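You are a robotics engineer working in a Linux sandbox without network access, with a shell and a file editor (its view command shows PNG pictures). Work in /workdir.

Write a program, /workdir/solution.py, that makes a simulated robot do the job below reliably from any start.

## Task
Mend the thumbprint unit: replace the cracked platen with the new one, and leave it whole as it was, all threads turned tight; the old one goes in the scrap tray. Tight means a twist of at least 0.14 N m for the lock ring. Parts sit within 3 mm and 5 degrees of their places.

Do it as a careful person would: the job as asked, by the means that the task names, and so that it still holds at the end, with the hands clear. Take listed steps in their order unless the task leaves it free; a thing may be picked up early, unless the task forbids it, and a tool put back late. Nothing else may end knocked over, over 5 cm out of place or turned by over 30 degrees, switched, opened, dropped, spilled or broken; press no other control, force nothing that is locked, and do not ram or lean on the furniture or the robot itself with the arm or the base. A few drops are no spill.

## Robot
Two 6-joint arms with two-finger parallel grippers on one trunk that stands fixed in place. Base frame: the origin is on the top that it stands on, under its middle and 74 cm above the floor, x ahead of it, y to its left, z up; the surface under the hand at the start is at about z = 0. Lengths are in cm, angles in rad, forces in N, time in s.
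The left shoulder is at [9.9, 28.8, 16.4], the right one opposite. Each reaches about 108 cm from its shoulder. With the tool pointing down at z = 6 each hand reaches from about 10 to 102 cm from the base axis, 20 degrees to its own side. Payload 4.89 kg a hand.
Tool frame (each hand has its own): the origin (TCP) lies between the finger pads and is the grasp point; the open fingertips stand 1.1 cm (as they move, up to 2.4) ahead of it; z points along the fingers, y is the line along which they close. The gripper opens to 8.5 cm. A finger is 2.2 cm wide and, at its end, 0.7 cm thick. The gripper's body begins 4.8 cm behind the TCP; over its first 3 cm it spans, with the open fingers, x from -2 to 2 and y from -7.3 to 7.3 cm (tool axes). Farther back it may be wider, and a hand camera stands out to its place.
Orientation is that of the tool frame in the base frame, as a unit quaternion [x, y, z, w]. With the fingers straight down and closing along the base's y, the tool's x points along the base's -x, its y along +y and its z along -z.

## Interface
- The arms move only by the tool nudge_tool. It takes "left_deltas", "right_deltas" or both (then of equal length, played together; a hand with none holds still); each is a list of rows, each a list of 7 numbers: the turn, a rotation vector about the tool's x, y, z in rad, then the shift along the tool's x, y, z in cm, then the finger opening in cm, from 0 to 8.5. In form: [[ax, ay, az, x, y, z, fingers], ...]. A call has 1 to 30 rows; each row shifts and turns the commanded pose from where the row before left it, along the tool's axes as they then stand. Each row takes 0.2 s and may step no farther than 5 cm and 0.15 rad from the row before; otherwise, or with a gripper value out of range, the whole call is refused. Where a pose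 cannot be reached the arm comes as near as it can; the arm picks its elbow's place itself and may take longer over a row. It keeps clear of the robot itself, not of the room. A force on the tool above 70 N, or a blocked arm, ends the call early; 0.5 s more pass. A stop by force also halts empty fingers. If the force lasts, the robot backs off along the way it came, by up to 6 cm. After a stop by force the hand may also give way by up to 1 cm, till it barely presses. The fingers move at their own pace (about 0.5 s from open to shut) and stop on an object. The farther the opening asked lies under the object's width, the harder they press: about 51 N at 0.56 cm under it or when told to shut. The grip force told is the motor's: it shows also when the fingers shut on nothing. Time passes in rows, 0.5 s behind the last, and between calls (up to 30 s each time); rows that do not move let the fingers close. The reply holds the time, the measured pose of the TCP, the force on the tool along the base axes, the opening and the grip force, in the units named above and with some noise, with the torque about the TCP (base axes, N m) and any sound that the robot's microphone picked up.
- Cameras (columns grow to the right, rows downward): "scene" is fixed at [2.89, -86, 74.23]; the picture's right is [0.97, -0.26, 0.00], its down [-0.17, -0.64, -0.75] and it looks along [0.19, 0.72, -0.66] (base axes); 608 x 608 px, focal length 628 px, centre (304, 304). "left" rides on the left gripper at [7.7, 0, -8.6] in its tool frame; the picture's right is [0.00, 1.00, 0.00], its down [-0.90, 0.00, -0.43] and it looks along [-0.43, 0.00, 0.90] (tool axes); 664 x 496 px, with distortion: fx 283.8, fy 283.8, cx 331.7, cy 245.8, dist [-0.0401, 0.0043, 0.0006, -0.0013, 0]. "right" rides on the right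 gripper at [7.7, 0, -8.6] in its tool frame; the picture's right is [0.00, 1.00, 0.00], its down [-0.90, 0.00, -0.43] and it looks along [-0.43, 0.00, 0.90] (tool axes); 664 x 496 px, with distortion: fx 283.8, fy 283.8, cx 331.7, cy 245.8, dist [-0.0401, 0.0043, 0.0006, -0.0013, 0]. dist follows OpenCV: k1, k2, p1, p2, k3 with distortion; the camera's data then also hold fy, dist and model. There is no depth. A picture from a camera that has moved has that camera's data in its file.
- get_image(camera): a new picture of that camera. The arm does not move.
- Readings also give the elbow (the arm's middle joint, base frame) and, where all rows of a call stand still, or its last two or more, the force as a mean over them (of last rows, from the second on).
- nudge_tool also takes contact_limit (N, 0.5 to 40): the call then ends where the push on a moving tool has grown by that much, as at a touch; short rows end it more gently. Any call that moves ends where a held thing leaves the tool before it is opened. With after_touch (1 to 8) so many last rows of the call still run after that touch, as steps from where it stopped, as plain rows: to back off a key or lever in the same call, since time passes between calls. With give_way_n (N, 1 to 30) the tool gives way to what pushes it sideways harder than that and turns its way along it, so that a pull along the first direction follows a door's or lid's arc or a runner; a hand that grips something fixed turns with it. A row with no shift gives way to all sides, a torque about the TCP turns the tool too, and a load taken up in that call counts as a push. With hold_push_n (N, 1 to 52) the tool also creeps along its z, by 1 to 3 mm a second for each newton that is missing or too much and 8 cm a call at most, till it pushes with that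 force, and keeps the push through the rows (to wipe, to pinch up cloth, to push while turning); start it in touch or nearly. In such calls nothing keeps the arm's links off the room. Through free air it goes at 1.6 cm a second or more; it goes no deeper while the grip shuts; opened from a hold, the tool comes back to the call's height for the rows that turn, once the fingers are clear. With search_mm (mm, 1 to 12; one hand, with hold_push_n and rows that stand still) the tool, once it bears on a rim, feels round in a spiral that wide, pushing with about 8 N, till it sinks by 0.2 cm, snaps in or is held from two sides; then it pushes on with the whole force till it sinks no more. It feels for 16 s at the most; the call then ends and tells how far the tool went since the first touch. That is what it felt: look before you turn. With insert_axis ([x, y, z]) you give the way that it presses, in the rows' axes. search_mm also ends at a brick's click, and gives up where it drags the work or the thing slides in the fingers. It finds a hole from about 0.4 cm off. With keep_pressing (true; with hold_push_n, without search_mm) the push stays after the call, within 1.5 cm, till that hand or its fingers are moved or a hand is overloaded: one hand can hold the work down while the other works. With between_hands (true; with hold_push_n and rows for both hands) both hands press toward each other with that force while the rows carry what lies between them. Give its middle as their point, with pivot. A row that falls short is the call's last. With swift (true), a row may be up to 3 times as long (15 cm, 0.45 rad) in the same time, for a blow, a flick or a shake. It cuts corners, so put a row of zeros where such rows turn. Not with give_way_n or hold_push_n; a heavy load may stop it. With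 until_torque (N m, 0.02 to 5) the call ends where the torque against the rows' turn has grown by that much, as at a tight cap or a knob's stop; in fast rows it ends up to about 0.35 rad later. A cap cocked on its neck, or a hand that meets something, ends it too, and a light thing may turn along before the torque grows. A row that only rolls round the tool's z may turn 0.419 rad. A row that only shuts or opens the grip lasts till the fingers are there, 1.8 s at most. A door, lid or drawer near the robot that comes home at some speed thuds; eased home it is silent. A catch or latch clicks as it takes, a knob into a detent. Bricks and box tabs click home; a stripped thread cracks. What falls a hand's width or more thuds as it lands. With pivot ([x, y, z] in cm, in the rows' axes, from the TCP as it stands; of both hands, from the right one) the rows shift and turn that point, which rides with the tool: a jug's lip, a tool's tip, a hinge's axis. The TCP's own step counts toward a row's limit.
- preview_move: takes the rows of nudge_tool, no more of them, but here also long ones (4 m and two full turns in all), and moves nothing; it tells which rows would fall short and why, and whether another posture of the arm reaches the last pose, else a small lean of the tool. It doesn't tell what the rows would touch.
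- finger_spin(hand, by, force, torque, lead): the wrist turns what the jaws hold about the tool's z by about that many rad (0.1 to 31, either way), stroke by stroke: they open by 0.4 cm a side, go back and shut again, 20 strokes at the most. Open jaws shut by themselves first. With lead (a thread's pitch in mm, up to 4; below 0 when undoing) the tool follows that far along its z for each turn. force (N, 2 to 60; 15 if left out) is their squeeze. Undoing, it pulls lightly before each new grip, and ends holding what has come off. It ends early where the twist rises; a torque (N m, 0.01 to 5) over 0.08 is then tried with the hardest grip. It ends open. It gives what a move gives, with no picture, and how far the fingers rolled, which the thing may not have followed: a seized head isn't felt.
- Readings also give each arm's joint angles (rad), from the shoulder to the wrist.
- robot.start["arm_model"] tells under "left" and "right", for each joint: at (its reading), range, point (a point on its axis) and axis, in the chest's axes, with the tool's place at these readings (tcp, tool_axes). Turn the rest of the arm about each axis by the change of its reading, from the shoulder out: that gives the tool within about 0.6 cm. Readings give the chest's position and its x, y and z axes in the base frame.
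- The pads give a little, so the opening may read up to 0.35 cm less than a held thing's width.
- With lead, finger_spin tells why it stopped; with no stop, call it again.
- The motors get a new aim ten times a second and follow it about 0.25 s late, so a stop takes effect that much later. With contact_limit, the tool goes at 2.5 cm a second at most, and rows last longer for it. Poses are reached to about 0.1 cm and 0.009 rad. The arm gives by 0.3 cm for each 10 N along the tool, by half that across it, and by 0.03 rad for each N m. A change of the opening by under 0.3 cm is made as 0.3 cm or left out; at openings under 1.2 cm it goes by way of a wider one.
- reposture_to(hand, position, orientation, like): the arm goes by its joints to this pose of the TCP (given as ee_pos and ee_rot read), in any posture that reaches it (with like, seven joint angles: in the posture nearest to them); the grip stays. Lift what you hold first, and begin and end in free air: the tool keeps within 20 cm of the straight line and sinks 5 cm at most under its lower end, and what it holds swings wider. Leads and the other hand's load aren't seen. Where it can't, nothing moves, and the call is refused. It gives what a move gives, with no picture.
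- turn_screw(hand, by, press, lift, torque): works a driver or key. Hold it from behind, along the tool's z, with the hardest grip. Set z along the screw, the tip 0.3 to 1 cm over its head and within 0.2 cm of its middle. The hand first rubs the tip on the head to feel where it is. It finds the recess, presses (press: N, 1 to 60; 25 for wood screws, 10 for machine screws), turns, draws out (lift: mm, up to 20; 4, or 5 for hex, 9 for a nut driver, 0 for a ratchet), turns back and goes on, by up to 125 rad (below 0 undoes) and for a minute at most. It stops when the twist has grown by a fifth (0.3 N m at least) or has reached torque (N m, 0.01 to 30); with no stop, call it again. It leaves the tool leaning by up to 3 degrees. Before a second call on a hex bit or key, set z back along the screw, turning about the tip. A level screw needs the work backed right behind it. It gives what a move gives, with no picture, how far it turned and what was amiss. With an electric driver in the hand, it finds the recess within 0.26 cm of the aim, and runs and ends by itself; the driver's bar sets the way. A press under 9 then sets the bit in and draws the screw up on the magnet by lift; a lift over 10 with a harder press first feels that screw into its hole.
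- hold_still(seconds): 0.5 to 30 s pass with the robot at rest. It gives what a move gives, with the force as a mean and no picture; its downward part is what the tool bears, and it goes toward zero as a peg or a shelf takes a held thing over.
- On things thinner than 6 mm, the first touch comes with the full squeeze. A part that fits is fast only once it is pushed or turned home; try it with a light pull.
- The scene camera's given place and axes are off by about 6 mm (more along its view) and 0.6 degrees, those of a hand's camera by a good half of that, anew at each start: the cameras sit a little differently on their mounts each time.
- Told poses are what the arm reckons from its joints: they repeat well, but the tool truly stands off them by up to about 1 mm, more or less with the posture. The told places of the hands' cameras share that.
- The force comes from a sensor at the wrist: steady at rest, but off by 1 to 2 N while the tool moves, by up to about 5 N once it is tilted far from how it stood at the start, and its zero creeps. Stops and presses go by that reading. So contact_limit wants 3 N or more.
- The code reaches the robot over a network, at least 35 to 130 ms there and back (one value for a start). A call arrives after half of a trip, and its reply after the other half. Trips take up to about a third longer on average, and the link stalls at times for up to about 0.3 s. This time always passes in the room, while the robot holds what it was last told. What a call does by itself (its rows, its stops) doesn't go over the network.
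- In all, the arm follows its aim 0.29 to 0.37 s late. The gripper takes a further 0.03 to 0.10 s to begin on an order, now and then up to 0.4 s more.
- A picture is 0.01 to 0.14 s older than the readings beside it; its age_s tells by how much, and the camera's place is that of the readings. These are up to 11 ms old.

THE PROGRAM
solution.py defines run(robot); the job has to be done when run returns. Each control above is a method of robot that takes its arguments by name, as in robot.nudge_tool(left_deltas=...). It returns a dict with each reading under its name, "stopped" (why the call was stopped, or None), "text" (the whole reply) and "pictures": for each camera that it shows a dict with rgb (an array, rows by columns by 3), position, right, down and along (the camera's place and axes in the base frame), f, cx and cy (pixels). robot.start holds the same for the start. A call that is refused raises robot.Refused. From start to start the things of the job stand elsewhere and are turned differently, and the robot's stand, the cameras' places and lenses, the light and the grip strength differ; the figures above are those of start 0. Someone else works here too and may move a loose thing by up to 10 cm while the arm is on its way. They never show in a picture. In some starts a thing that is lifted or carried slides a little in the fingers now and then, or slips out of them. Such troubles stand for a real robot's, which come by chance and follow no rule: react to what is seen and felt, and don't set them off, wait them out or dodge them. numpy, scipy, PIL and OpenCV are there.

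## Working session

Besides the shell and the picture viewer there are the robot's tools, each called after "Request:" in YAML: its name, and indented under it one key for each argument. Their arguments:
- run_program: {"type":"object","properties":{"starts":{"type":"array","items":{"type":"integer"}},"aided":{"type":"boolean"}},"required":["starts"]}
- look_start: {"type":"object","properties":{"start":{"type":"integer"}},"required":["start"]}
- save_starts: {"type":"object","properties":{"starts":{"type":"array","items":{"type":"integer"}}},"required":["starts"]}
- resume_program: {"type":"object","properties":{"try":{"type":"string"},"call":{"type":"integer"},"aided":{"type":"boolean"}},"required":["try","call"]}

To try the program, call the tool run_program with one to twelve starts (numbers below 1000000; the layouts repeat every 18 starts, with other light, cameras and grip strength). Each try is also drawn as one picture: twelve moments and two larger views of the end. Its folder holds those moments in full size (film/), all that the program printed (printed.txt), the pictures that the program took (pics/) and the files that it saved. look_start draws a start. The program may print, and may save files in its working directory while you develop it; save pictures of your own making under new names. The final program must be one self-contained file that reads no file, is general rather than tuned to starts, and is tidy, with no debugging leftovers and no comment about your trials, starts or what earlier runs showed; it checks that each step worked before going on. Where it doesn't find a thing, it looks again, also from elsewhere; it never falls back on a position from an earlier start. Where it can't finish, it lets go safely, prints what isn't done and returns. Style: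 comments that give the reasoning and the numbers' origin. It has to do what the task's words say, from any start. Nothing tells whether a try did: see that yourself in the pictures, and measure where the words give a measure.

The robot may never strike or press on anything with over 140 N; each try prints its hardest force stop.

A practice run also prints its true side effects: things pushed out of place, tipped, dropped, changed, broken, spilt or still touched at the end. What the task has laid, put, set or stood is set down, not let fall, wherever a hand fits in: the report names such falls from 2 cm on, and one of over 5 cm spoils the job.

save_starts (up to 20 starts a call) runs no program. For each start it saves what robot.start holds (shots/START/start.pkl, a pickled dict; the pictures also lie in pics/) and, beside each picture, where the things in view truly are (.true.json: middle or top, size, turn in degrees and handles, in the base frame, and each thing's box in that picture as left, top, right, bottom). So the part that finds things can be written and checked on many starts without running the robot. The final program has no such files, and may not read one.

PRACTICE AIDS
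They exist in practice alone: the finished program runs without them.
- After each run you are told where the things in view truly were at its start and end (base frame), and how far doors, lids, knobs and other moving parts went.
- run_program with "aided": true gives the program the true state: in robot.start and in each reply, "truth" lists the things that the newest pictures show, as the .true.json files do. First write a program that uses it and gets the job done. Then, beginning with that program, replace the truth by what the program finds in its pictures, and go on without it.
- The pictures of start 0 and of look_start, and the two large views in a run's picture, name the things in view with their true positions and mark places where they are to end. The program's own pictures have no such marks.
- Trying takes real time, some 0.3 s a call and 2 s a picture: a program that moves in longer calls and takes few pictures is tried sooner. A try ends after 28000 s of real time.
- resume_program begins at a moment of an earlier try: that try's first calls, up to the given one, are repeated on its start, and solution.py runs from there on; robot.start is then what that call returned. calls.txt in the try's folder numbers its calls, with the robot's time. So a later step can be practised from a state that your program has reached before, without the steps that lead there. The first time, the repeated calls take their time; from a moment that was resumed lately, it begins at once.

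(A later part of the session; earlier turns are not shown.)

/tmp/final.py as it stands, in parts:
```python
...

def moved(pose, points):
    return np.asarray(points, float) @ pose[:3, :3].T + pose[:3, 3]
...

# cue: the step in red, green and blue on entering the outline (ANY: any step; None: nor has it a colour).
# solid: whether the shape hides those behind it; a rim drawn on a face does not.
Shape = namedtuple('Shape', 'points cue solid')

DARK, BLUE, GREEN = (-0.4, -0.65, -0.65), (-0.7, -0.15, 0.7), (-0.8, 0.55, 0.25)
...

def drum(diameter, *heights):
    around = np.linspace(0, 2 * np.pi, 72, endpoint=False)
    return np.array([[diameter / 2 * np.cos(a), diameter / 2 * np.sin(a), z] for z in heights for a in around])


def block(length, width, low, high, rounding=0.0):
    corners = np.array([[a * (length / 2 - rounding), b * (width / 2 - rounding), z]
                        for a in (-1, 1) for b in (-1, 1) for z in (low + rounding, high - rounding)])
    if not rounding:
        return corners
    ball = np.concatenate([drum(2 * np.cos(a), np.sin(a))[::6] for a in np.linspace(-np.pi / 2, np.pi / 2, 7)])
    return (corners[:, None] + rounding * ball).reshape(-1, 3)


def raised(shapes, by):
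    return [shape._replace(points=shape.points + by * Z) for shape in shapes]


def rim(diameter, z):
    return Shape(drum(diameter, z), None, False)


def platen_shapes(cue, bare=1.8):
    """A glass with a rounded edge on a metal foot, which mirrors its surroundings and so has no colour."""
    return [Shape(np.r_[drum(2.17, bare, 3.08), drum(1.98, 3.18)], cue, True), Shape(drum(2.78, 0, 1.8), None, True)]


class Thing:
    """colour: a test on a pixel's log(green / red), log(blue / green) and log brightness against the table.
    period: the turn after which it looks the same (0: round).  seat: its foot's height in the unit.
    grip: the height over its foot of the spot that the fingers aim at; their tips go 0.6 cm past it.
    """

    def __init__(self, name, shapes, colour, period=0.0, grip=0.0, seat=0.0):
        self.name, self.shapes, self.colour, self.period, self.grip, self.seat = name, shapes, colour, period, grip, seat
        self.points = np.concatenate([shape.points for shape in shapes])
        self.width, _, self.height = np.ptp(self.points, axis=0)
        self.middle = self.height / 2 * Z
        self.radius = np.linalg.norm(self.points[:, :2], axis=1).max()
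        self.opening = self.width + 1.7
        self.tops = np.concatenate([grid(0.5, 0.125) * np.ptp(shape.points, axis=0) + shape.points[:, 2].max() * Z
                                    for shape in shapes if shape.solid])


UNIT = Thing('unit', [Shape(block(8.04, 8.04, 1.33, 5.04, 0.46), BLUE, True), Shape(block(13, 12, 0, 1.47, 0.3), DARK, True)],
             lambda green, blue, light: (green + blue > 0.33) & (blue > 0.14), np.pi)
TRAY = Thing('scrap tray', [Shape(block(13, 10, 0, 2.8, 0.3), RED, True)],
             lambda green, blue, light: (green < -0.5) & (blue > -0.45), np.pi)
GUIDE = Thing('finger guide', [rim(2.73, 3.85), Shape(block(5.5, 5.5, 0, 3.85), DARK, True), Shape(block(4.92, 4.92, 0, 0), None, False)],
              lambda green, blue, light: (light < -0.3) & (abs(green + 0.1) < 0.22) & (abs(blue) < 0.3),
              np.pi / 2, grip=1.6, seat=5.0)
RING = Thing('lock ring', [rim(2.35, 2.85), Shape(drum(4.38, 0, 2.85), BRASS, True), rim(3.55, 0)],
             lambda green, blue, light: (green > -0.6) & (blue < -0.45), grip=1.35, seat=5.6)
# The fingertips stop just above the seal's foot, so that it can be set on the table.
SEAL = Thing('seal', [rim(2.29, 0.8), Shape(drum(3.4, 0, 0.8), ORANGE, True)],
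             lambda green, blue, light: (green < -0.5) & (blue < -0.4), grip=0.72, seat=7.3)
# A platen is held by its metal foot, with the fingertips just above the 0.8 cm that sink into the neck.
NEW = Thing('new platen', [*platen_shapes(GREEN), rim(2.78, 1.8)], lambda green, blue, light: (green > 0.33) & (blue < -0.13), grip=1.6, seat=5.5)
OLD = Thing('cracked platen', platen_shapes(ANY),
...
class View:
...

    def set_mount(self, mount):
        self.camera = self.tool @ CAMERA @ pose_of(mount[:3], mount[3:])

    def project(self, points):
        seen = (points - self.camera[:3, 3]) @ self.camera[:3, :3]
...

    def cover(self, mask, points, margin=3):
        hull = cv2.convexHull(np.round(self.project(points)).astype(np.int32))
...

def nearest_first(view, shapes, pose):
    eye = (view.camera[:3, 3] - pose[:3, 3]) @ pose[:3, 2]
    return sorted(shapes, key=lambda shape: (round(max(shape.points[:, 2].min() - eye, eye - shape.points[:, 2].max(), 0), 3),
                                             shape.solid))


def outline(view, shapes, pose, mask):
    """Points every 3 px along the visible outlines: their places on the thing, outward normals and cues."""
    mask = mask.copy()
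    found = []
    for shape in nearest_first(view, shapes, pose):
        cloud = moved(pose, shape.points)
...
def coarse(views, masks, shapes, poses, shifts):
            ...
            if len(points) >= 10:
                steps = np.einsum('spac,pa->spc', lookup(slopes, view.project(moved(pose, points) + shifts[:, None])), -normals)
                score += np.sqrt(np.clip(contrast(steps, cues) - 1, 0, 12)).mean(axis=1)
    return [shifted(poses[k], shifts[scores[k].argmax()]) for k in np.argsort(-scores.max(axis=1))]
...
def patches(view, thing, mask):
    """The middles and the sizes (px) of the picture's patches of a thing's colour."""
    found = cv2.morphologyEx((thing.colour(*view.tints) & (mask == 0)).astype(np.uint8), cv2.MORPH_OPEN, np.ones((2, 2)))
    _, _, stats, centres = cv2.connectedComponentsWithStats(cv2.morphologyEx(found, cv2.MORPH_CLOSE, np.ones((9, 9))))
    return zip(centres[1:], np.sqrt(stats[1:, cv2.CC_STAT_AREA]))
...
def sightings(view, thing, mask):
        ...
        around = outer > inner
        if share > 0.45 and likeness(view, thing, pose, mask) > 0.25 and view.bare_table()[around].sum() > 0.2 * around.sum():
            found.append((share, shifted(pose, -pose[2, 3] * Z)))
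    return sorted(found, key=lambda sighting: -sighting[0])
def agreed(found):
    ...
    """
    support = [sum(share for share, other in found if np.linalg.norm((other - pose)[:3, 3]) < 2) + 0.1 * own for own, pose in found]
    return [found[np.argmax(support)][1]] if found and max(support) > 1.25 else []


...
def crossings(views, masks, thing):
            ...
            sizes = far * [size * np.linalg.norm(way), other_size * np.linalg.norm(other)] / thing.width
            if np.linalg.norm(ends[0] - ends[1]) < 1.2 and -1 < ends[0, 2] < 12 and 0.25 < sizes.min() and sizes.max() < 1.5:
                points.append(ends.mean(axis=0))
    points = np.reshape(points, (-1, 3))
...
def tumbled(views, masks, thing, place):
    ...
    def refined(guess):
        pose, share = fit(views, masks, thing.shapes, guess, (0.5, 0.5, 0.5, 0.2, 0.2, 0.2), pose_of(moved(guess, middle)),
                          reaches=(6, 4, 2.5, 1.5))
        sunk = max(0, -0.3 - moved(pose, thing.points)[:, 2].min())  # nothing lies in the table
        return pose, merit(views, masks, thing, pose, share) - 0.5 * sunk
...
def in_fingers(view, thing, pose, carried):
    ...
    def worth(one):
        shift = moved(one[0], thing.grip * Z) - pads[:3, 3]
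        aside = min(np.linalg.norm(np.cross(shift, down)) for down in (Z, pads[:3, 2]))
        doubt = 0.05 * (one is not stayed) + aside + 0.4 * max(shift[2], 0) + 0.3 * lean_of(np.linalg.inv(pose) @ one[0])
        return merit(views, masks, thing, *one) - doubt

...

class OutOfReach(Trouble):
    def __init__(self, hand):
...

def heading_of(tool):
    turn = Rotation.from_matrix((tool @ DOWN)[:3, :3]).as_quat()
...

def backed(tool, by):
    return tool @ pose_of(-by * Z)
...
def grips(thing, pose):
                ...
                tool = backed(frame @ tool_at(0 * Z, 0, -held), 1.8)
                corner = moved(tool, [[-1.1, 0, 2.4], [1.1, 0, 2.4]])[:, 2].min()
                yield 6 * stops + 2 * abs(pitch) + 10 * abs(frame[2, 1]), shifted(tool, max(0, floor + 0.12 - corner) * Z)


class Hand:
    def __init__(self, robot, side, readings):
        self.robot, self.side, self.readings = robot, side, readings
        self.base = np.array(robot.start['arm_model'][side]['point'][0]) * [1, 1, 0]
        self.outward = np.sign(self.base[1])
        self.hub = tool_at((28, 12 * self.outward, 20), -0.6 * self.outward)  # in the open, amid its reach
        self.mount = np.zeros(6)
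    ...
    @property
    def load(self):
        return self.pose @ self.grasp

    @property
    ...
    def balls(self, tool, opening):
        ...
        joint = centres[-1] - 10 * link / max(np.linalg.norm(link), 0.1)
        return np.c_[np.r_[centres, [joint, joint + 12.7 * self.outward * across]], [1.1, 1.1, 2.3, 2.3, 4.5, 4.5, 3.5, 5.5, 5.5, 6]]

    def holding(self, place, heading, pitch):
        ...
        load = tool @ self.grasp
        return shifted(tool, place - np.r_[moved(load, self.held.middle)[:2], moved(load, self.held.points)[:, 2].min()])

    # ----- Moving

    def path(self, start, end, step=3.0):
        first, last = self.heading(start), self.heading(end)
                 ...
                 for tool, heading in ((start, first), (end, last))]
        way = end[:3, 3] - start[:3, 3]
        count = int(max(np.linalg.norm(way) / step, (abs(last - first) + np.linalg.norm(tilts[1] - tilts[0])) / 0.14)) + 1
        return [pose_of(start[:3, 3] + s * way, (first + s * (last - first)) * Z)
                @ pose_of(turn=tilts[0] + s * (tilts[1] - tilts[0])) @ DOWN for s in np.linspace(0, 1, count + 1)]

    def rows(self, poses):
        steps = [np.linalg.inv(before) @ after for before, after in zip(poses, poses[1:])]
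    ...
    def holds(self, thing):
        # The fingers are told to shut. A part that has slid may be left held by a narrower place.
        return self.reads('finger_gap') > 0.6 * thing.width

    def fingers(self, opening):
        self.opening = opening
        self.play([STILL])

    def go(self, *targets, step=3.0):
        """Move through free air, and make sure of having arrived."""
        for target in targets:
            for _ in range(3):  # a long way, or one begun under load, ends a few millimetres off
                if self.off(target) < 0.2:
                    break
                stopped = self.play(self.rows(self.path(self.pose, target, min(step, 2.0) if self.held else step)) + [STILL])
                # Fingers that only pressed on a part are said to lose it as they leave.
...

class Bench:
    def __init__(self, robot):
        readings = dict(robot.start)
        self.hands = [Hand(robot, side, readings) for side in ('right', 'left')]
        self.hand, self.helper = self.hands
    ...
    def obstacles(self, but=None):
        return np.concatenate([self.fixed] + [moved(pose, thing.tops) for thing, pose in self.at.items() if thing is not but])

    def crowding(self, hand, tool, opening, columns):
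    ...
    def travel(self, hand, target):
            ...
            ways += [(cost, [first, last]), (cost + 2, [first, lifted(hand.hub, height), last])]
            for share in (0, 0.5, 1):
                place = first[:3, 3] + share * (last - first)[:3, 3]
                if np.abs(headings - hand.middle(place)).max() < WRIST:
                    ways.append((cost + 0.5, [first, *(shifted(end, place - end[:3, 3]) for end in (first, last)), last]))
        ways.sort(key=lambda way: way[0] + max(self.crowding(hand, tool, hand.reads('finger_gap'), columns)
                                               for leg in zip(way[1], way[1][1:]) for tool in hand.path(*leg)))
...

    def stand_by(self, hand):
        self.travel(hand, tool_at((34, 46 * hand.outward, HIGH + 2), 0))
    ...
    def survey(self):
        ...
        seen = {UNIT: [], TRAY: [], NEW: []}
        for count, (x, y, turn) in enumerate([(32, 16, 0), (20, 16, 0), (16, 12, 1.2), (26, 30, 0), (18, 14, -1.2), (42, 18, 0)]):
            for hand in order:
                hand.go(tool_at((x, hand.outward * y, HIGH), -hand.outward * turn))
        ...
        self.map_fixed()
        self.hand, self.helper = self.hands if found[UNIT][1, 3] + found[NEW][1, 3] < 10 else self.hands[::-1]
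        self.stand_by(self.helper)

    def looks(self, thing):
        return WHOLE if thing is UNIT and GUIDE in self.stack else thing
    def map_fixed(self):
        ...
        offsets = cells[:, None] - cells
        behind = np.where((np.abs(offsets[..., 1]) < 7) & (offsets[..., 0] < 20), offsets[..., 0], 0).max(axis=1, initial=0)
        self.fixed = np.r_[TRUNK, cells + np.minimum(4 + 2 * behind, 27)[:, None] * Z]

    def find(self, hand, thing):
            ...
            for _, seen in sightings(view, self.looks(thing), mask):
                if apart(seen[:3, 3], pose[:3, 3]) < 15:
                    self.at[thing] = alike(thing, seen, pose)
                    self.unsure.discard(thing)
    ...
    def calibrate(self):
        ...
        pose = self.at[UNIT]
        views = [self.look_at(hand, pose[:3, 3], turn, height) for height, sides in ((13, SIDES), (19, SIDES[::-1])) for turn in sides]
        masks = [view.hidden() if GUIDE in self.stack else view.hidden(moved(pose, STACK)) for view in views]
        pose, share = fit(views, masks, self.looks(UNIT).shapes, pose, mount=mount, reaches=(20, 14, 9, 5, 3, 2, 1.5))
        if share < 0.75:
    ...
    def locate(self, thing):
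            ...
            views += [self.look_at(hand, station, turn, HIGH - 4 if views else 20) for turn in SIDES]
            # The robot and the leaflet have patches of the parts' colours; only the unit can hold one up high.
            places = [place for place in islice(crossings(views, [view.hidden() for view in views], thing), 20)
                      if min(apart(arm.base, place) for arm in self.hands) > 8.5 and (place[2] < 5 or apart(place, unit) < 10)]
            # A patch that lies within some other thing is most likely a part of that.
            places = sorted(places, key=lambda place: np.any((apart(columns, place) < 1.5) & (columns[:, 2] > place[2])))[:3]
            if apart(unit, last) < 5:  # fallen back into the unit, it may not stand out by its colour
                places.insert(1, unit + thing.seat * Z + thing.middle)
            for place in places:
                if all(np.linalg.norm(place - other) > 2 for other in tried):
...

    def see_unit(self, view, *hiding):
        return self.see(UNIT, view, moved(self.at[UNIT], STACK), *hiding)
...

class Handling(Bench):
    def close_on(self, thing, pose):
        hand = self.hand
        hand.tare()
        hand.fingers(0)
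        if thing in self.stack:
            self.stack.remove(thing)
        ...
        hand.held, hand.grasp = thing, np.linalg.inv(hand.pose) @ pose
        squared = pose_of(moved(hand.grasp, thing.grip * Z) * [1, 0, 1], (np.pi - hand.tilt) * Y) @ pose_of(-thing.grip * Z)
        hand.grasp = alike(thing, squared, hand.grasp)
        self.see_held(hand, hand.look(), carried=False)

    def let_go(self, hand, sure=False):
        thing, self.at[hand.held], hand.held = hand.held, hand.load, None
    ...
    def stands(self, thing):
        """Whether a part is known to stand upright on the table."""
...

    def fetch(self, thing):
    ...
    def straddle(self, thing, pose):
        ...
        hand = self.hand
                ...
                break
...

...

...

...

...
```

```bash
cd /workdir && cp -r dev/src dev/old/src_035 && cat > /tmp/ed.py <<'E'
def sub(f,a,b):
    f='/workdir/dev/src/'+{'a':'a_head','b':'b_geo','c':'c_hand','d':'d_bench','e':'e_handling','f':'f_job'}[f]+'.py'
    s=open(f).read(); assert s.count(a)==1,(f,a,s.count(a)); open(f,'w').write(s.replace(a,b))
def between(f,a,b,new):
    f='/workdir/dev/src/'+{'a':'a_head','b':'b_geo','c':'c_hand','d':'d_bench','e':'e_handling','f':'f_job'}[f]+'.py'
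    s=open(f).read(); assert s.count(a)==1,(f,a,s.count(a)); i=s.index(a); j=s.index(b,i) if b else len(s); open(f,'w').write(s[:i]+new+s[j:])
def doc(f,head,text):
    indent=' '*(len(head)-len(head.lstrip())+4)
    sub(f,head+'\n',head+'\n'+indent+'"""'+text+'"""\n')
E
python3 - <<'E'
exec(open('/tmp/ed.py').read())
# ---------------- geometry and vision
between('b','def drum(diameter','def raised(','''def drum(diameter, *heights):
    """Points on level circles at these heights."""
    around = np.linspace(0, 2 * np.pi, 72, endpoint=False)
    return np.array([[diameter / 2 * np.cos(a), diameter / 2 * np.sin(a), z] for z in heights for a in around])


def block(length, width, low, high, rounding=0.0):
    """Points that span a box, whose edges may be rounded."""
    corners = np.array([[a * (length / 2 - rounding), b * (width / 2 - rounding), z]
                        for a in (-1, 1) for b in (-1, 1) for z in (low + rounding, high - rounding)])
    if not rounding:
        return corners
    ball = np.concatenate([drum(2 * np.cos(a), np.sin(a))[::6] for a in np.linspace(-np.pi / 2, np.pi / 2, 7)])
    return (corners[:, None] + rounding * ball).reshape(-1, 3)


''')
sub('b','''# cue: the step in red, green and blue on entering the outline (ANY: any step; None: nor has it a colour).
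# solid: whether the shape hides those behind it; a rim drawn on a face does not.
Shape = namedtuple('Shape', 'points cue solid')
''','''# cue: the step in red, green and blue on entering the outline. With ANY any step counts; so it does
#   with None, which also says that the shape is not of the thing's colour.
# solid: whether the shape hides those behind it; a rim drawn on a face does not.
Shape = namedtuple('Shape', 'points cue solid', defaults=(None, True))
''')
between('b','def rim(diameter','STACK = ','''def rim(diameter, z):
    return Shape(drum(diameter, z), solid=False)


def platen_shapes(cue, bare=1.8):
    """A glass, bare from that height up, on a metal foot, which mirrors its surroundings and so has no colour."""
    return [Shape(np.r_[drum(2.17, bare, 3.08), drum(1.98, 3.18)], cue), Shape(drum(2.78, 0, 1.8))]


class Thing:
    """What is known of a thing beforehand.

    colour: a test on a pixel's log(green / red), log(blue / green) and log brightness against the table.
    period: the turn after which it looks the same (0: it is round).
    grip: the height over its foot of the spot that the fingers aim at; their tips go 0.6 cm past it.
    seat: its foot's height in the unit.
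    """

    def __init__(self, name, shapes, colour, period=0.0, grip=0.0, seat=0.0):
        self.name, self.shapes, self.colour = name, shapes, colour
        self.period, self.grip, self.seat = period, grip, seat
        self.points = np.concatenate([shape.points for shape in shapes])
        self.width, _, self.height = np.ptp(self.points, axis=0)
        self.middle = self.height / 2 * Z
        self.radius = np.linalg.norm(self.points[:, :2], axis=1).max()
        self.opening = self.width + 1.7  # the open fingers pass it with 8 mm to spare
        # As an obstacle it is a raster of columns, given by their tops.
        self.tops = np.concatenate([grid(0.5, 0.125) * np.ptp(shape.points, axis=0) + shape.points[:, 2].max() * Z
                                    for shape in shapes if shape.solid])


UNIT = Thing('unit', [Shape(block(8.04, 8.04, 1.33, 5.04, 0.46), BLUE), Shape(block(13, 12, 0, 1.47, 0.3), DARK)],
             lambda green, blue, light: (green + blue > 0.33) & (blue > 0.14), np.pi)
TRAY = Thing('scrap tray', [Shape(block(13, 10, 0, 2.8, 0.3), RED)],
             lambda green, blue, light: (green < -0.5) & (blue > -0.45), np.pi)
GUIDE = Thing('finger guide',
              [rim(2.73, 3.85), Shape(block(5.5, 5.5, 0, 3.85), DARK), Shape(block(4.92, 4.92, 0, 0), solid=False)],
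              lambda green, blue, light: (light < -0.3) & (abs(green + 0.1) < 0.22) & (abs(blue) < 0.3),
              np.pi / 2, grip=1.6, seat=5.0)
RING = Thing('lock ring', [rim(2.35, 2.85), Shape(drum(4.38, 0, 2.85), BRASS), rim(3.55, 0)],
             lambda green, blue, light: (green > -0.6) & (blue < -0.45), grip=1.35, seat=5.6)
# The fingertips stop just above the seal's foot, so that it can be set on the table.
SEAL = Thing('seal', [rim(2.29, 0.8), Shape(drum(3.4, 0, 0.8), ORANGE)],
             lambda green, blue, light: (green < -0.5) & (blue < -0.4), grip=0.72, seat=7.3)
# A platen is held by its metal foot, with the fingertips just above the 0.8 cm that sink into the neck.
NEW = Thing('new platen', [*platen_shapes(GREEN), rim(2.78, 1.8)],
            lambda green, blue, light: (green > 0.33) & (blue < -0.13), grip=1.6, seat=5.5)
OLD = Thing('cracked platen', platen_shapes(ANY),
            lambda green, blue, light: (abs(green + 0.1) < 0.17) & (abs(blue + 0.45) < 0.25), grip=1.6, seat=5.5)
# The seal clings to the glass, so it brings the cracked platen along.
PAIR = Thing('seal with the cracked platen', [*platen_shapes(None, 2.6), *raised(SEAL.shapes[1:], 1.8)],
             SEAL.colour, grip=2.3, seat=5.5)
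WHOLE = Thing('unit', raised(GUIDE.shapes[1:2], GUIDE.seat) + UNIT.shapes, UNIT.colour, np.pi)
''')
doc('b','def moved(pose, points):','Points of a frame, in the frame that its pose is given in.')
doc('b','    def set_mount(self, mount):','Place the camera; a mount is its shift and its rotation vector off the nominal pose.')
doc('b','    def project(self, points):','The pixels at which points of the base frame are seen.')
doc('b','    def cover(self, mask, points, margin=3):','Mark in a mask, and return it with, what a point cloud spans and a margin (px) round that.')
between('b','def nearest_first(','def outline(','''def nearest_first(view, shapes, pose):
    """Stacked shapes in the order in which they hide each other; a rim comes before the face that bears it."""
    eye = (view.camera[:3, 3] - pose[:3, 3]) @ pose[:3, 2]

    def distance(shape):
        return round(max(shape.points[:, 2].min() - eye, eye - shape.points[:, 2].max(), 0), 3)

    return sorted(shapes, key=lambda shape: (distance(shape), shape.solid))


''')
sub('b','''                steps = np.einsum('spac,pa->spc', lookup(slopes, view.project(moved(pose, points) + shifts[:, None])), -normals)
''','''                pixels = view.project(moved(pose, points) + shifts[:, None])
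                steps = np.einsum('spac,pa->spc', lookup(slopes, pixels), -normals)
                # The root and the cap keep a few strong edges from outweighing a whole faint outline.
''')
sub('b','''    found = cv2.morphologyEx((thing.colour(*view.tints) & (mask == 0)).astype(np.uint8), cv2.MORPH_OPEN, np.ones((2, 2)))
''','''    found = (thing.colour(*view.tints) & (mask == 0)).astype(np.uint8)
    found = cv2.morphologyEx(found, cv2.MORPH_OPEN, np.ones((2, 2)))
''')
sub('b','''        if share > 0.45 and likeness(view, thing, pose, mask) > 0.25 and view.bare_table()[around].sum() > 0.2 * around.sum():
''','''        on_table = view.bare_table()[around].sum() > 0.2 * around.sum()
        if on_table and share > 0.45 and likeness(view, thing, pose, mask) > 0.25:
''')
sub('b','''    support = [sum(share for share, other in found if np.linalg.norm((other - pose)[:3, 3]) < 2) + 0.1 * own for own, pose in found]
    return [found[np.argmax(support)][1]] if found and max(support) > 1.25 else []
''','''    support = [0.1 * own + sum(share for share, other in found if np.linalg.norm((other - pose)[:3, 3]) < 2)
               for own, pose in found]
    return [found[np.argmax(support)][1]] if found and max(support) > 1.25 else []  # one alone has 1.1 at most
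''')
sub('b','''            if np.linalg.norm(ends[0] - ends[1]) < 1.2 and -1 < ends[0, 2] < 12 and 0.25 < sizes.min() and sizes.max() < 1.5:
''','''            meet = np.linalg.norm(ends[0] - ends[1]) < 1.2 and -1 < ends[0, 2] < 12
            if meet and 0.25 < sizes.min() and sizes.max() < 1.5:
''')
sub('b','''        pose, share = fit(views, masks, thing.shapes, guess, (0.5, 0.5, 0.5, 0.2, 0.2, 0.2), pose_of(moved(guess, middle)),
                          reaches=(6, 4, 2.5, 1.5))
''','''        pose, share = fit(views, masks, thing.shapes, guess, (0.5, 0.5, 0.5, 0.2, 0.2, 0.2),
                          pose_of(moved(guess, middle)), reaches=(6, 4, 2.5, 1.5))
''')
sub('b','''        shift = moved(one[0], thing.grip * Z) - pads[:3, 3]
        aside = min(np.linalg.norm(np.cross(shift, down)) for down in (Z, pads[:3, 2]))
        doubt = 0.05 * (one is not stayed) + aside + 0.4 * max(shift[2], 0) + 0.3 * lean_of(np.linalg.inv(pose) @ one[0])
''','''        shift, turn = moved(one[0], thing.grip * Z) - pads[:3, 3], lean_of(np.linalg.inv(pose) @ one[0])
        aside = min(np.linalg.norm(np.cross(shift, down)) for down in (Z, pads[:3, 2]))
        # A glint on the glass can gain a wrong fit 0.2 in merit; so much is taken off for 2 mm aside.
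        doubt = 0.05 * (one is not stayed) + aside + 0.4 * max(shift[2], 0) + 0.3 * turn
''')
# ---------------- the hands
doc('c','class OutOfReach(Trouble):','No pose that would do is in a hand\'s reach.')
sub('c','''is in a hand's reach."""
''','''is in a hand's reach."""

''')
doc('c','def heading_of(tool):','The heading of a pose like those that tool_at makes.')
doc('c','def backed(tool, by):','A pose drawn back along its fingers.')
sub('c','''                corner = moved(tool, [[-1.1, 0, 2.4], [1.1, 0, 2.4]])[:, 2].min()
                yield 6 * stops + 2 * abs(pitch) + 10 * abs(frame[2, 1]), shifted(tool, max(0, floor + 0.12 - corner) * Z)
''','''                corner = moved(tool, [[-1.1, 0, 2.4], [1.1, 0, 2.4]])[:, 2].min()  # of the fingertips
                cost = 6 * stops + 2 * abs(pitch) + 10 * abs(frame[2, 1])
                yield cost, shifted(tool, max(0, floor + 0.12 - corner) * Z)
''')
sub('c','''class Hand:
    def __init__(self, robot, side, readings):
        self.robot, self.side, self.readings = robot, side, readings
''','''class Hand:
    """One arm with its gripper, camera and force sensor. Both hands share the newest readings."""

    def __init__(self, robot, side, readings):
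        self.robot, self.side, self.readings = robot, side, readings
''')
sub('c','''    def load(self):
''','''    def load(self):
        """The held part's pose."""
''')
sub('c','''        return np.c_[np.r_[centres, [joint, joint + 12.7 * self.outward * across]], [1.1, 1.1, 2.3, 2.3, 4.5, 4.5, 3.5, 5.5, 5.5, 6]]
''','''        centres = np.r_[centres, [joint, joint + 12.7 * self.outward * across]]
        return np.c_[centres, [1.1, 1.1, 2.3, 2.3, 4.5, 4.5, 3.5, 5.5, 5.5, 6]]
''')
sub('c','''        return shifted(tool, place - np.r_[moved(load, self.held.middle)[:2], moved(load, self.held.points)[:, 2].min()])
''','''        under = np.r_[moved(load, self.held.middle)[:2], moved(load, self.held.points)[:, 2].min()]
        return shifted(tool, place - under)
''')
doc('c','    def path(self, start, end, step=3.0):','Poses along a straight line, at most step and 0.14 rad apart (a row may turn by 0.15).')
sub('c','''        way = end[:3, 3] - start[:3, 3]
        count = int(max(np.linalg.norm(way) / step, (abs(last - first) + np.linalg.norm(tilts[1] - tilts[0])) / 0.14)) + 1
''','''        way, turn = end[:3, 3] - start[:3, 3], abs(last - first) + np.linalg.norm(tilts[1] - tilts[0])
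        count = int(max(np.linalg.norm(way) / step, turn / 0.14)) + 1
''')
doc('c','    def rows(self, poses):','The turns and shifts, each in the tool\'s axes, that lead from pose to pose.')
sub('c','''        """Move through free air, and make sure of having arrived."""
        for target in targets:
''','''        """Move through free air, at 10 cm/s at most with a part, and make sure of having arrived."""
        step = min(step, 2.0) if self.held else step
        for target in targets:
''')
sub('c','''self.path(self.pose, target, min(step, 2.0) if self.held else step)''','''self.path(self.pose, target, step)''')
sub('c','''        # The fingers are told to shut. A part that has slid may be left held by a narrower place.
''','''        """Whether the shut fingers have a thing between them; one that has slid may hang by a narrower place."""
''')
sub('c','''    def fingers(self, opening):
''','''    def fingers(self, opening):
        """Open or shut the fingers; a lone row lasts till they are there."""
''')
# ---------------- the bench
sub('d','''class Bench:
''','''class Bench:
    """Both hands, and what they have found out about the things on the table."""

''')
sub('d','''        return np.concatenate([self.fixed] + [moved(pose, thing.tops) for thing, pose in self.at.items() if thing is not but])
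''','''        """The columns (x, y, top) of everything on the table but this thing."""
        loose = [moved(pose, thing.tops) for thing, pose in self.at.items() if thing is not but]
        return np.concatenate([self.fixed, *loose])
''')
sub('d','''                note('chose', len(ranked), _, tool[:3, 3], hand.heading(tool), lean_of(tool @ DOWN))
''','''                note('chose', len(ranked), tool[:3, 3], hand.heading(tool), lean_of(tool @ DOWN))
''')
sub('d','''            for share in (0, 0.5, 1):
                place = first[:3, 3] + share * (last - first)[:3, 3]
                if np.abs(headings - hand.middle(place)).max() < WRIST:
                    ways.append((cost + 0.5, [first, *(shifted(end, place - end[:3, 3]) for end in (first, last)), last]))
''','''            for share in (0, 0.5, 1):  # the whole turn is made on the spot: first, halfway or last
                place = first[:3, 3] + share * (last - first)[:3, 3]
                if np.abs(headings - hand.middle(place)).max() < WRIST:
                    turn = [shifted(end, place - end[:3, 3]) for end in (first, last)]
                    ways.append((cost + 0.5, [first, *turn, last]))
''')
doc('d','    def stand_by(self, hand):','Take a hand up and out to its own side, clear of the work and of the other arm.')
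sub('d','''        for count, (x, y, turn) in enumerate([(32, 16, 0), (20, 16, 0), (16, 12, 1.2), (26, 30, 0), (18, 14, -1.2), (42, 18, 0)]):
''','''        # Mirrored places and headings of the hands. The first two show the table's middle, the others its rest.
        stations = (32, 16, 0), (20, 16, 0), (16, 12, 1.2), (26, 30, 0), (18, 14, -1.2), (42, 18, 0)
        for count, (x, y, turn) in enumerate(stations):
''')
sub('d','''        self.hand, self.helper = self.hands if found''','''        # The hand on the side of the unit and the new platen does the work.
        self.hand, self.helper = self.hands if found''')
doc('d','    def looks(self, thing):','What a thing looks like now: the guide adds to the unit\'s outline while it is on.')
sub('d','''        behind = np.where((np.abs(offsets[..., 1]) < 7) & (offsets[..., 0] < 20), offsets[..., 0], 0).max(axis=1, initial=0)
''','''        in_line = (np.abs(offsets[..., 1]) < 7) & (offsets[..., 0] < 20)
        behind = np.where(in_line, offsets[..., 0], 0).max(axis=1, initial=0)
''')
sub('d','''                if apart(seen[:3, 3], pose[:3, 3]) < 15:
''','''                if apart(seen[:3, 3], pose[:3, 3]) < 15:  # things are moved by 10 cm at most
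''')
sub('d','''        views = [self.look_at(hand, pose[:3, 3], turn, height) for height, sides in ((13, SIDES), (19, SIDES[::-1])) for turn in sides]
''','''        views = [self.look_at(hand, pose[:3, 3], turn, height)
                 for height, sides in ((13, SIDES), (19, SIDES[::-1])) for turn in sides]
''')
between('d','''            # The robot and the leaflet have patches''','''            if apart(unit, last) < 5''','''            # The robot and the leaflet have patches of the parts' colours; only the unit can hold one up high.
            places = [place for place in islice(crossings(views, [view.hidden() for view in views], thing), 20)
                      if min(apart(arm.base, place) for arm in self.hands) > 8.5
                      and (place[2] < 5 or apart(place, unit) < 10)]
            # A patch that lies within some other thing is most likely a part of that.
            places.sort(key=lambda place: np.any((apart(columns, place) < 1.5) & (columns[:, 2] > place[2])))
            del places[3:]
''')
doc('d','    def see_unit(self, view, *hiding):','Measure the unit by its body, whatever sits on it.')
# ---------------- handling
sub('e','''class Handling(Bench):
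    def close_on(self, thing, pose):
''','''class Handling(Bench):
    """Takes parts, sets them down, and turns the lock ring."""

    def close_on(self, thing, pose):
        """Shut the fingers on the part that is between them, and measure how it sits there."""
''')
sub('e','''        squared = pose_of(moved(hand.grasp, thing.grip * Z) * [1, 0, 1], (np.pi - hand.tilt) * Y) @ pose_of(-thing.grip * Z)
''','''        spot = moved(hand.grasp, thing.grip * Z) * [1, 0, 1]
        squared = pose_of(spot, (np.pi - hand.tilt) * Y) @ pose_of(-thing.grip * Z)
''')
doc('e','    def let_go(self, hand, sure=False):','Open the fingers round the held part; unless sure of it, look for it before it is taken again.')
sub('e','''        return thing in self.at and thing not in self.unsure and self.at[thing][2, 3] < 0.3 and lean_of(self.at[thing]) < 0.1
''','''        known = thing in self.at and thing not in self.unsure
        return known and self.at[thing][2, 3] < 0.3 and lean_of(self.at[thing]) < 0.1
''')
sub('e','''        options = [(cost + 8 * sum(np.abs(tool - other).max() < 0.6 for other in self.failed), tool) for cost, tool in grips(thing, pose)]
''','''        # A grip like one that has failed costs about as much as a touch.
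        options = [(cost + 8 * sum(np.abs(tool - other).max() < 0.6 for other in self.failed), tool)
                   for cost, tool in grips(thing, pose)]
''')
sub('e','''        # The helper's side is left to the helper.
        cost = 8 - np.minimum(room, 8) + 0.2 * apart(cells, self.at[UNIT][:3, 3]) + 0.1 * np.maximum(0, -hand.outward * cells[..., 1])
        cost[(room < 4.5) | (abs(apart(cells, hand.base) - 48) > 20)] = np.inf
''','''        cost = 8 - np.minimum(room, 8) + 0.2 * apart(cells, self.at[UNIT][:3, 3])  # the open hand is 7.3 cm a side
        cost += 0.1 * np.maximum(0, -hand.outward * cells[..., 1])  # the helper's side is left to the helper
        cost[(room < 4.5) | (abs(apart(cells, hand.base) - 48) > 20)] = np.inf  # amid its reach, it can pitch freely
''')
sub('e','''        floor = spots[0][1][2]
''','''        floor = spots[0][1][2]
        # It is lowered by touch, with leeway for a slide in the fingers or a seal that has lost its platen.
''')
doc('e','    def park(self, hand):','Set the held part down on a free spot of the table.')
doc('e','    def bear_down(self, force):','Press on the held ring, so that the loose unit grips the table.')
between('e','''        """Run the held ring down its thread''','''        hand = self.hand
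        for _ in range(12):
            self.regrip(self.swing(1))''','''        """Run the held ring down its thread, and tighten it to 0.23 N m: the 0.14 asked, friction and a margin.

        The twist rises evenly over the last 0.5 rad, and meets a hard stop at 0.25 N m. A stop by torque
        would take hold too late, so the twist is read at rest, and each step goes 60 % of the rest.
        """
''')
sub('e','if twist > 0.24:','if twist > 0.225:')
# ---------------- the job
between('f','# mouth:','class Job','''# mouth: the height at which the part's foot meets the stack.
# past: that at which it is past all rims; the last of them is the neck's, at 6.3 cm.
# push: the force to bring it there; the seal rubs on the glass with 14 N.
# tips: the opening at which the fingertips stand on its top.
Fit = namedtuple('Fit', 'mouth past push tips')
FITS = {NEW: Fit(6.3, 5.9, 4, 0.6),
        SEAL: Fit(8.7, 8.1, 24, 2.6),
        RING: Fit(8.7, 6.2, 4, 3.0),
        GUIDE: Fit(8.7, 5.8, 5, 3.6)}


''')
sub('f','''class Job(Handling):
''','''class Job(Handling):
    """The steps of the repair. Each can be begun again from wherever trouble has left it."""

''')
doc('f','    def pull_apart(self, pair):','Draw the seal off the glass, slowly, while the helper holds the platen.')
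doc('f','    def scrapped(self, hand):','Whether the cracked platen lies within the tray as that stands now.')
doc('f','    def put_in(self, thing):','Fit the next part of the stack, and make sure that it is in its place.')
sub('f','''        options = [(10 * bool(thing.period and turn), hand.holding(unit[:3, 3] + thing.seat * Z, heading + turn, -hand.tilt))
''','''        seat = unit[:3, 3] + thing.seat * Z
        options = [(10 * bool(thing.period and turn), hand.holding(seat, heading + turn, -hand.tilt))
''')
sub('f','''        """Feel a part's top with the fingertips, whose height tells whether it is in its place; press a push fit home."""
''','''        """Feel a part's top, whose height tells whether it is in its place, and press a push fit home."""
''')
sub('f','''                if hand.held and hand.feel(-(hand.lowest + 1) * Z, 4):  # with no free spot in reach, wherever it comes to rest
''','''                # With no free spot in reach, it is let go wherever it comes to rest.
                if hand.held and hand.feel(-(hand.lowest + 1) * Z, 4):
''')
sub('f','''def run(robot):
''','''def run(robot):
    """Do the steps in their order, and tell which of them are left undone."""
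''')
E
python3 dev/strip.py > /tmp/final.py; awk 'length>120{print FILENAME": "FNR": "$0}' /tmp/final.py; python3 - <<'E'
import ast,builtins
src=open('/tmp/final.py').read(); t=ast.parse(src)
print('no doc:',[n.name for n in ast.walk(t) if isinstance(n,(ast.FunctionDef,ast.ClassDef)) and not ast.get_docstring(n)])
# unused locals / unused names
allnames=[n.id for n in ast.walk(t) if isinstance(n,ast.Name) and isinstance(n.ctx,ast.Load)]+[n.attr for n in ast.walk(t) if isinstance(n,ast.Attribute) and isinstance(n.ctx,ast.Load)]
for f in ast.walk(t):
    if isinstance(f,ast.FunctionDef):
        st={n.id for n in ast.walk(f) if isinstance(n,ast.Name) and isinstance(n.ctx,ast.Store)}|{a.arg for a in f.args.args}
        ld={n.id for n in ast.walk(f) if isinstance(n,ast.Name) and isinstance(n.ctx,ast.Load)}
        if st-ld-{'_'}: print(f.name,'unused',st-ld-{'_'})
        if f.name not in allnames and not f.name.startswith('__'): print('never called',f.name)
for n in t.body:
    if isinstance(n,ast.Assign):
        for x in ast.walk(n.targets[0]):
            if isinstance(x,ast.Name) and x.id not in allnames: print('unused const',x.id)
    if isinstance(n,(ast.Import,ast.ImportFrom)):
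        for a in n.names:
            if (a.asname or a.name) not in allnames: print('unused import',a.name)
exec(src,{})
E
```

```text
no doc: ['shifted', 'yaw_of', 'wrapped', 'raised', 'rim', '__init__', '__init__', 'distance', 'posed', 'misses', 'refined', 'worth', '__init__', 'add', '__init__', '__init__', 'reads', 'pose', 'rows_by', 'deltas', 'look', '__init__', 'where', '__init__']
coarse unused {'score'}
rows unused {'self'}
crowding unused {'self'}
see_held unused {'self'}
```

```bash
cd /workdir && cat dev/inj.py | sed 's/(0.06 if self.held is OLD else 0.08)/(0.2 if self.held is PAIR else 0.05)/' > dev/inj2.py && cat >> dev/inj2.py <<'E'
_flags = {k: _rng.random() < p for k, p in (('pull', 0.35), ('rock', 0.5), ('quit', 0.15))}
print('inject', [k for k in _flags if _flags[k]])
_pull = Job.pull_apart
def _pull_apart(self, pair):
    if _flags['pull']:
        _flags['pull'] = False
        raise Trouble('INJECT hand-over')
    _pull(self, pair)
Job.pull_apart = _pull_apart
_play = Hand.play; _rocks = [0]
def _lazy_play(self, rows, **options):
    if 'pivot' in options and _flags['rock'] and _rocks[0] < 2:
        _rocks[0] += 1
        return None
    return _play(self, rows, **options)
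Hand.play = _lazy_play
_bring = Job.bring
def _no_bring(self, height):
    if _flags['quit'] and self.hand.held is GUIDE:
        raise Trouble('INJECT quit')
    _bring(self, height)
Job.bring = _no_bring
E
dev/build.sh dev/inj2.py
```

```text
1680 solution.py
```

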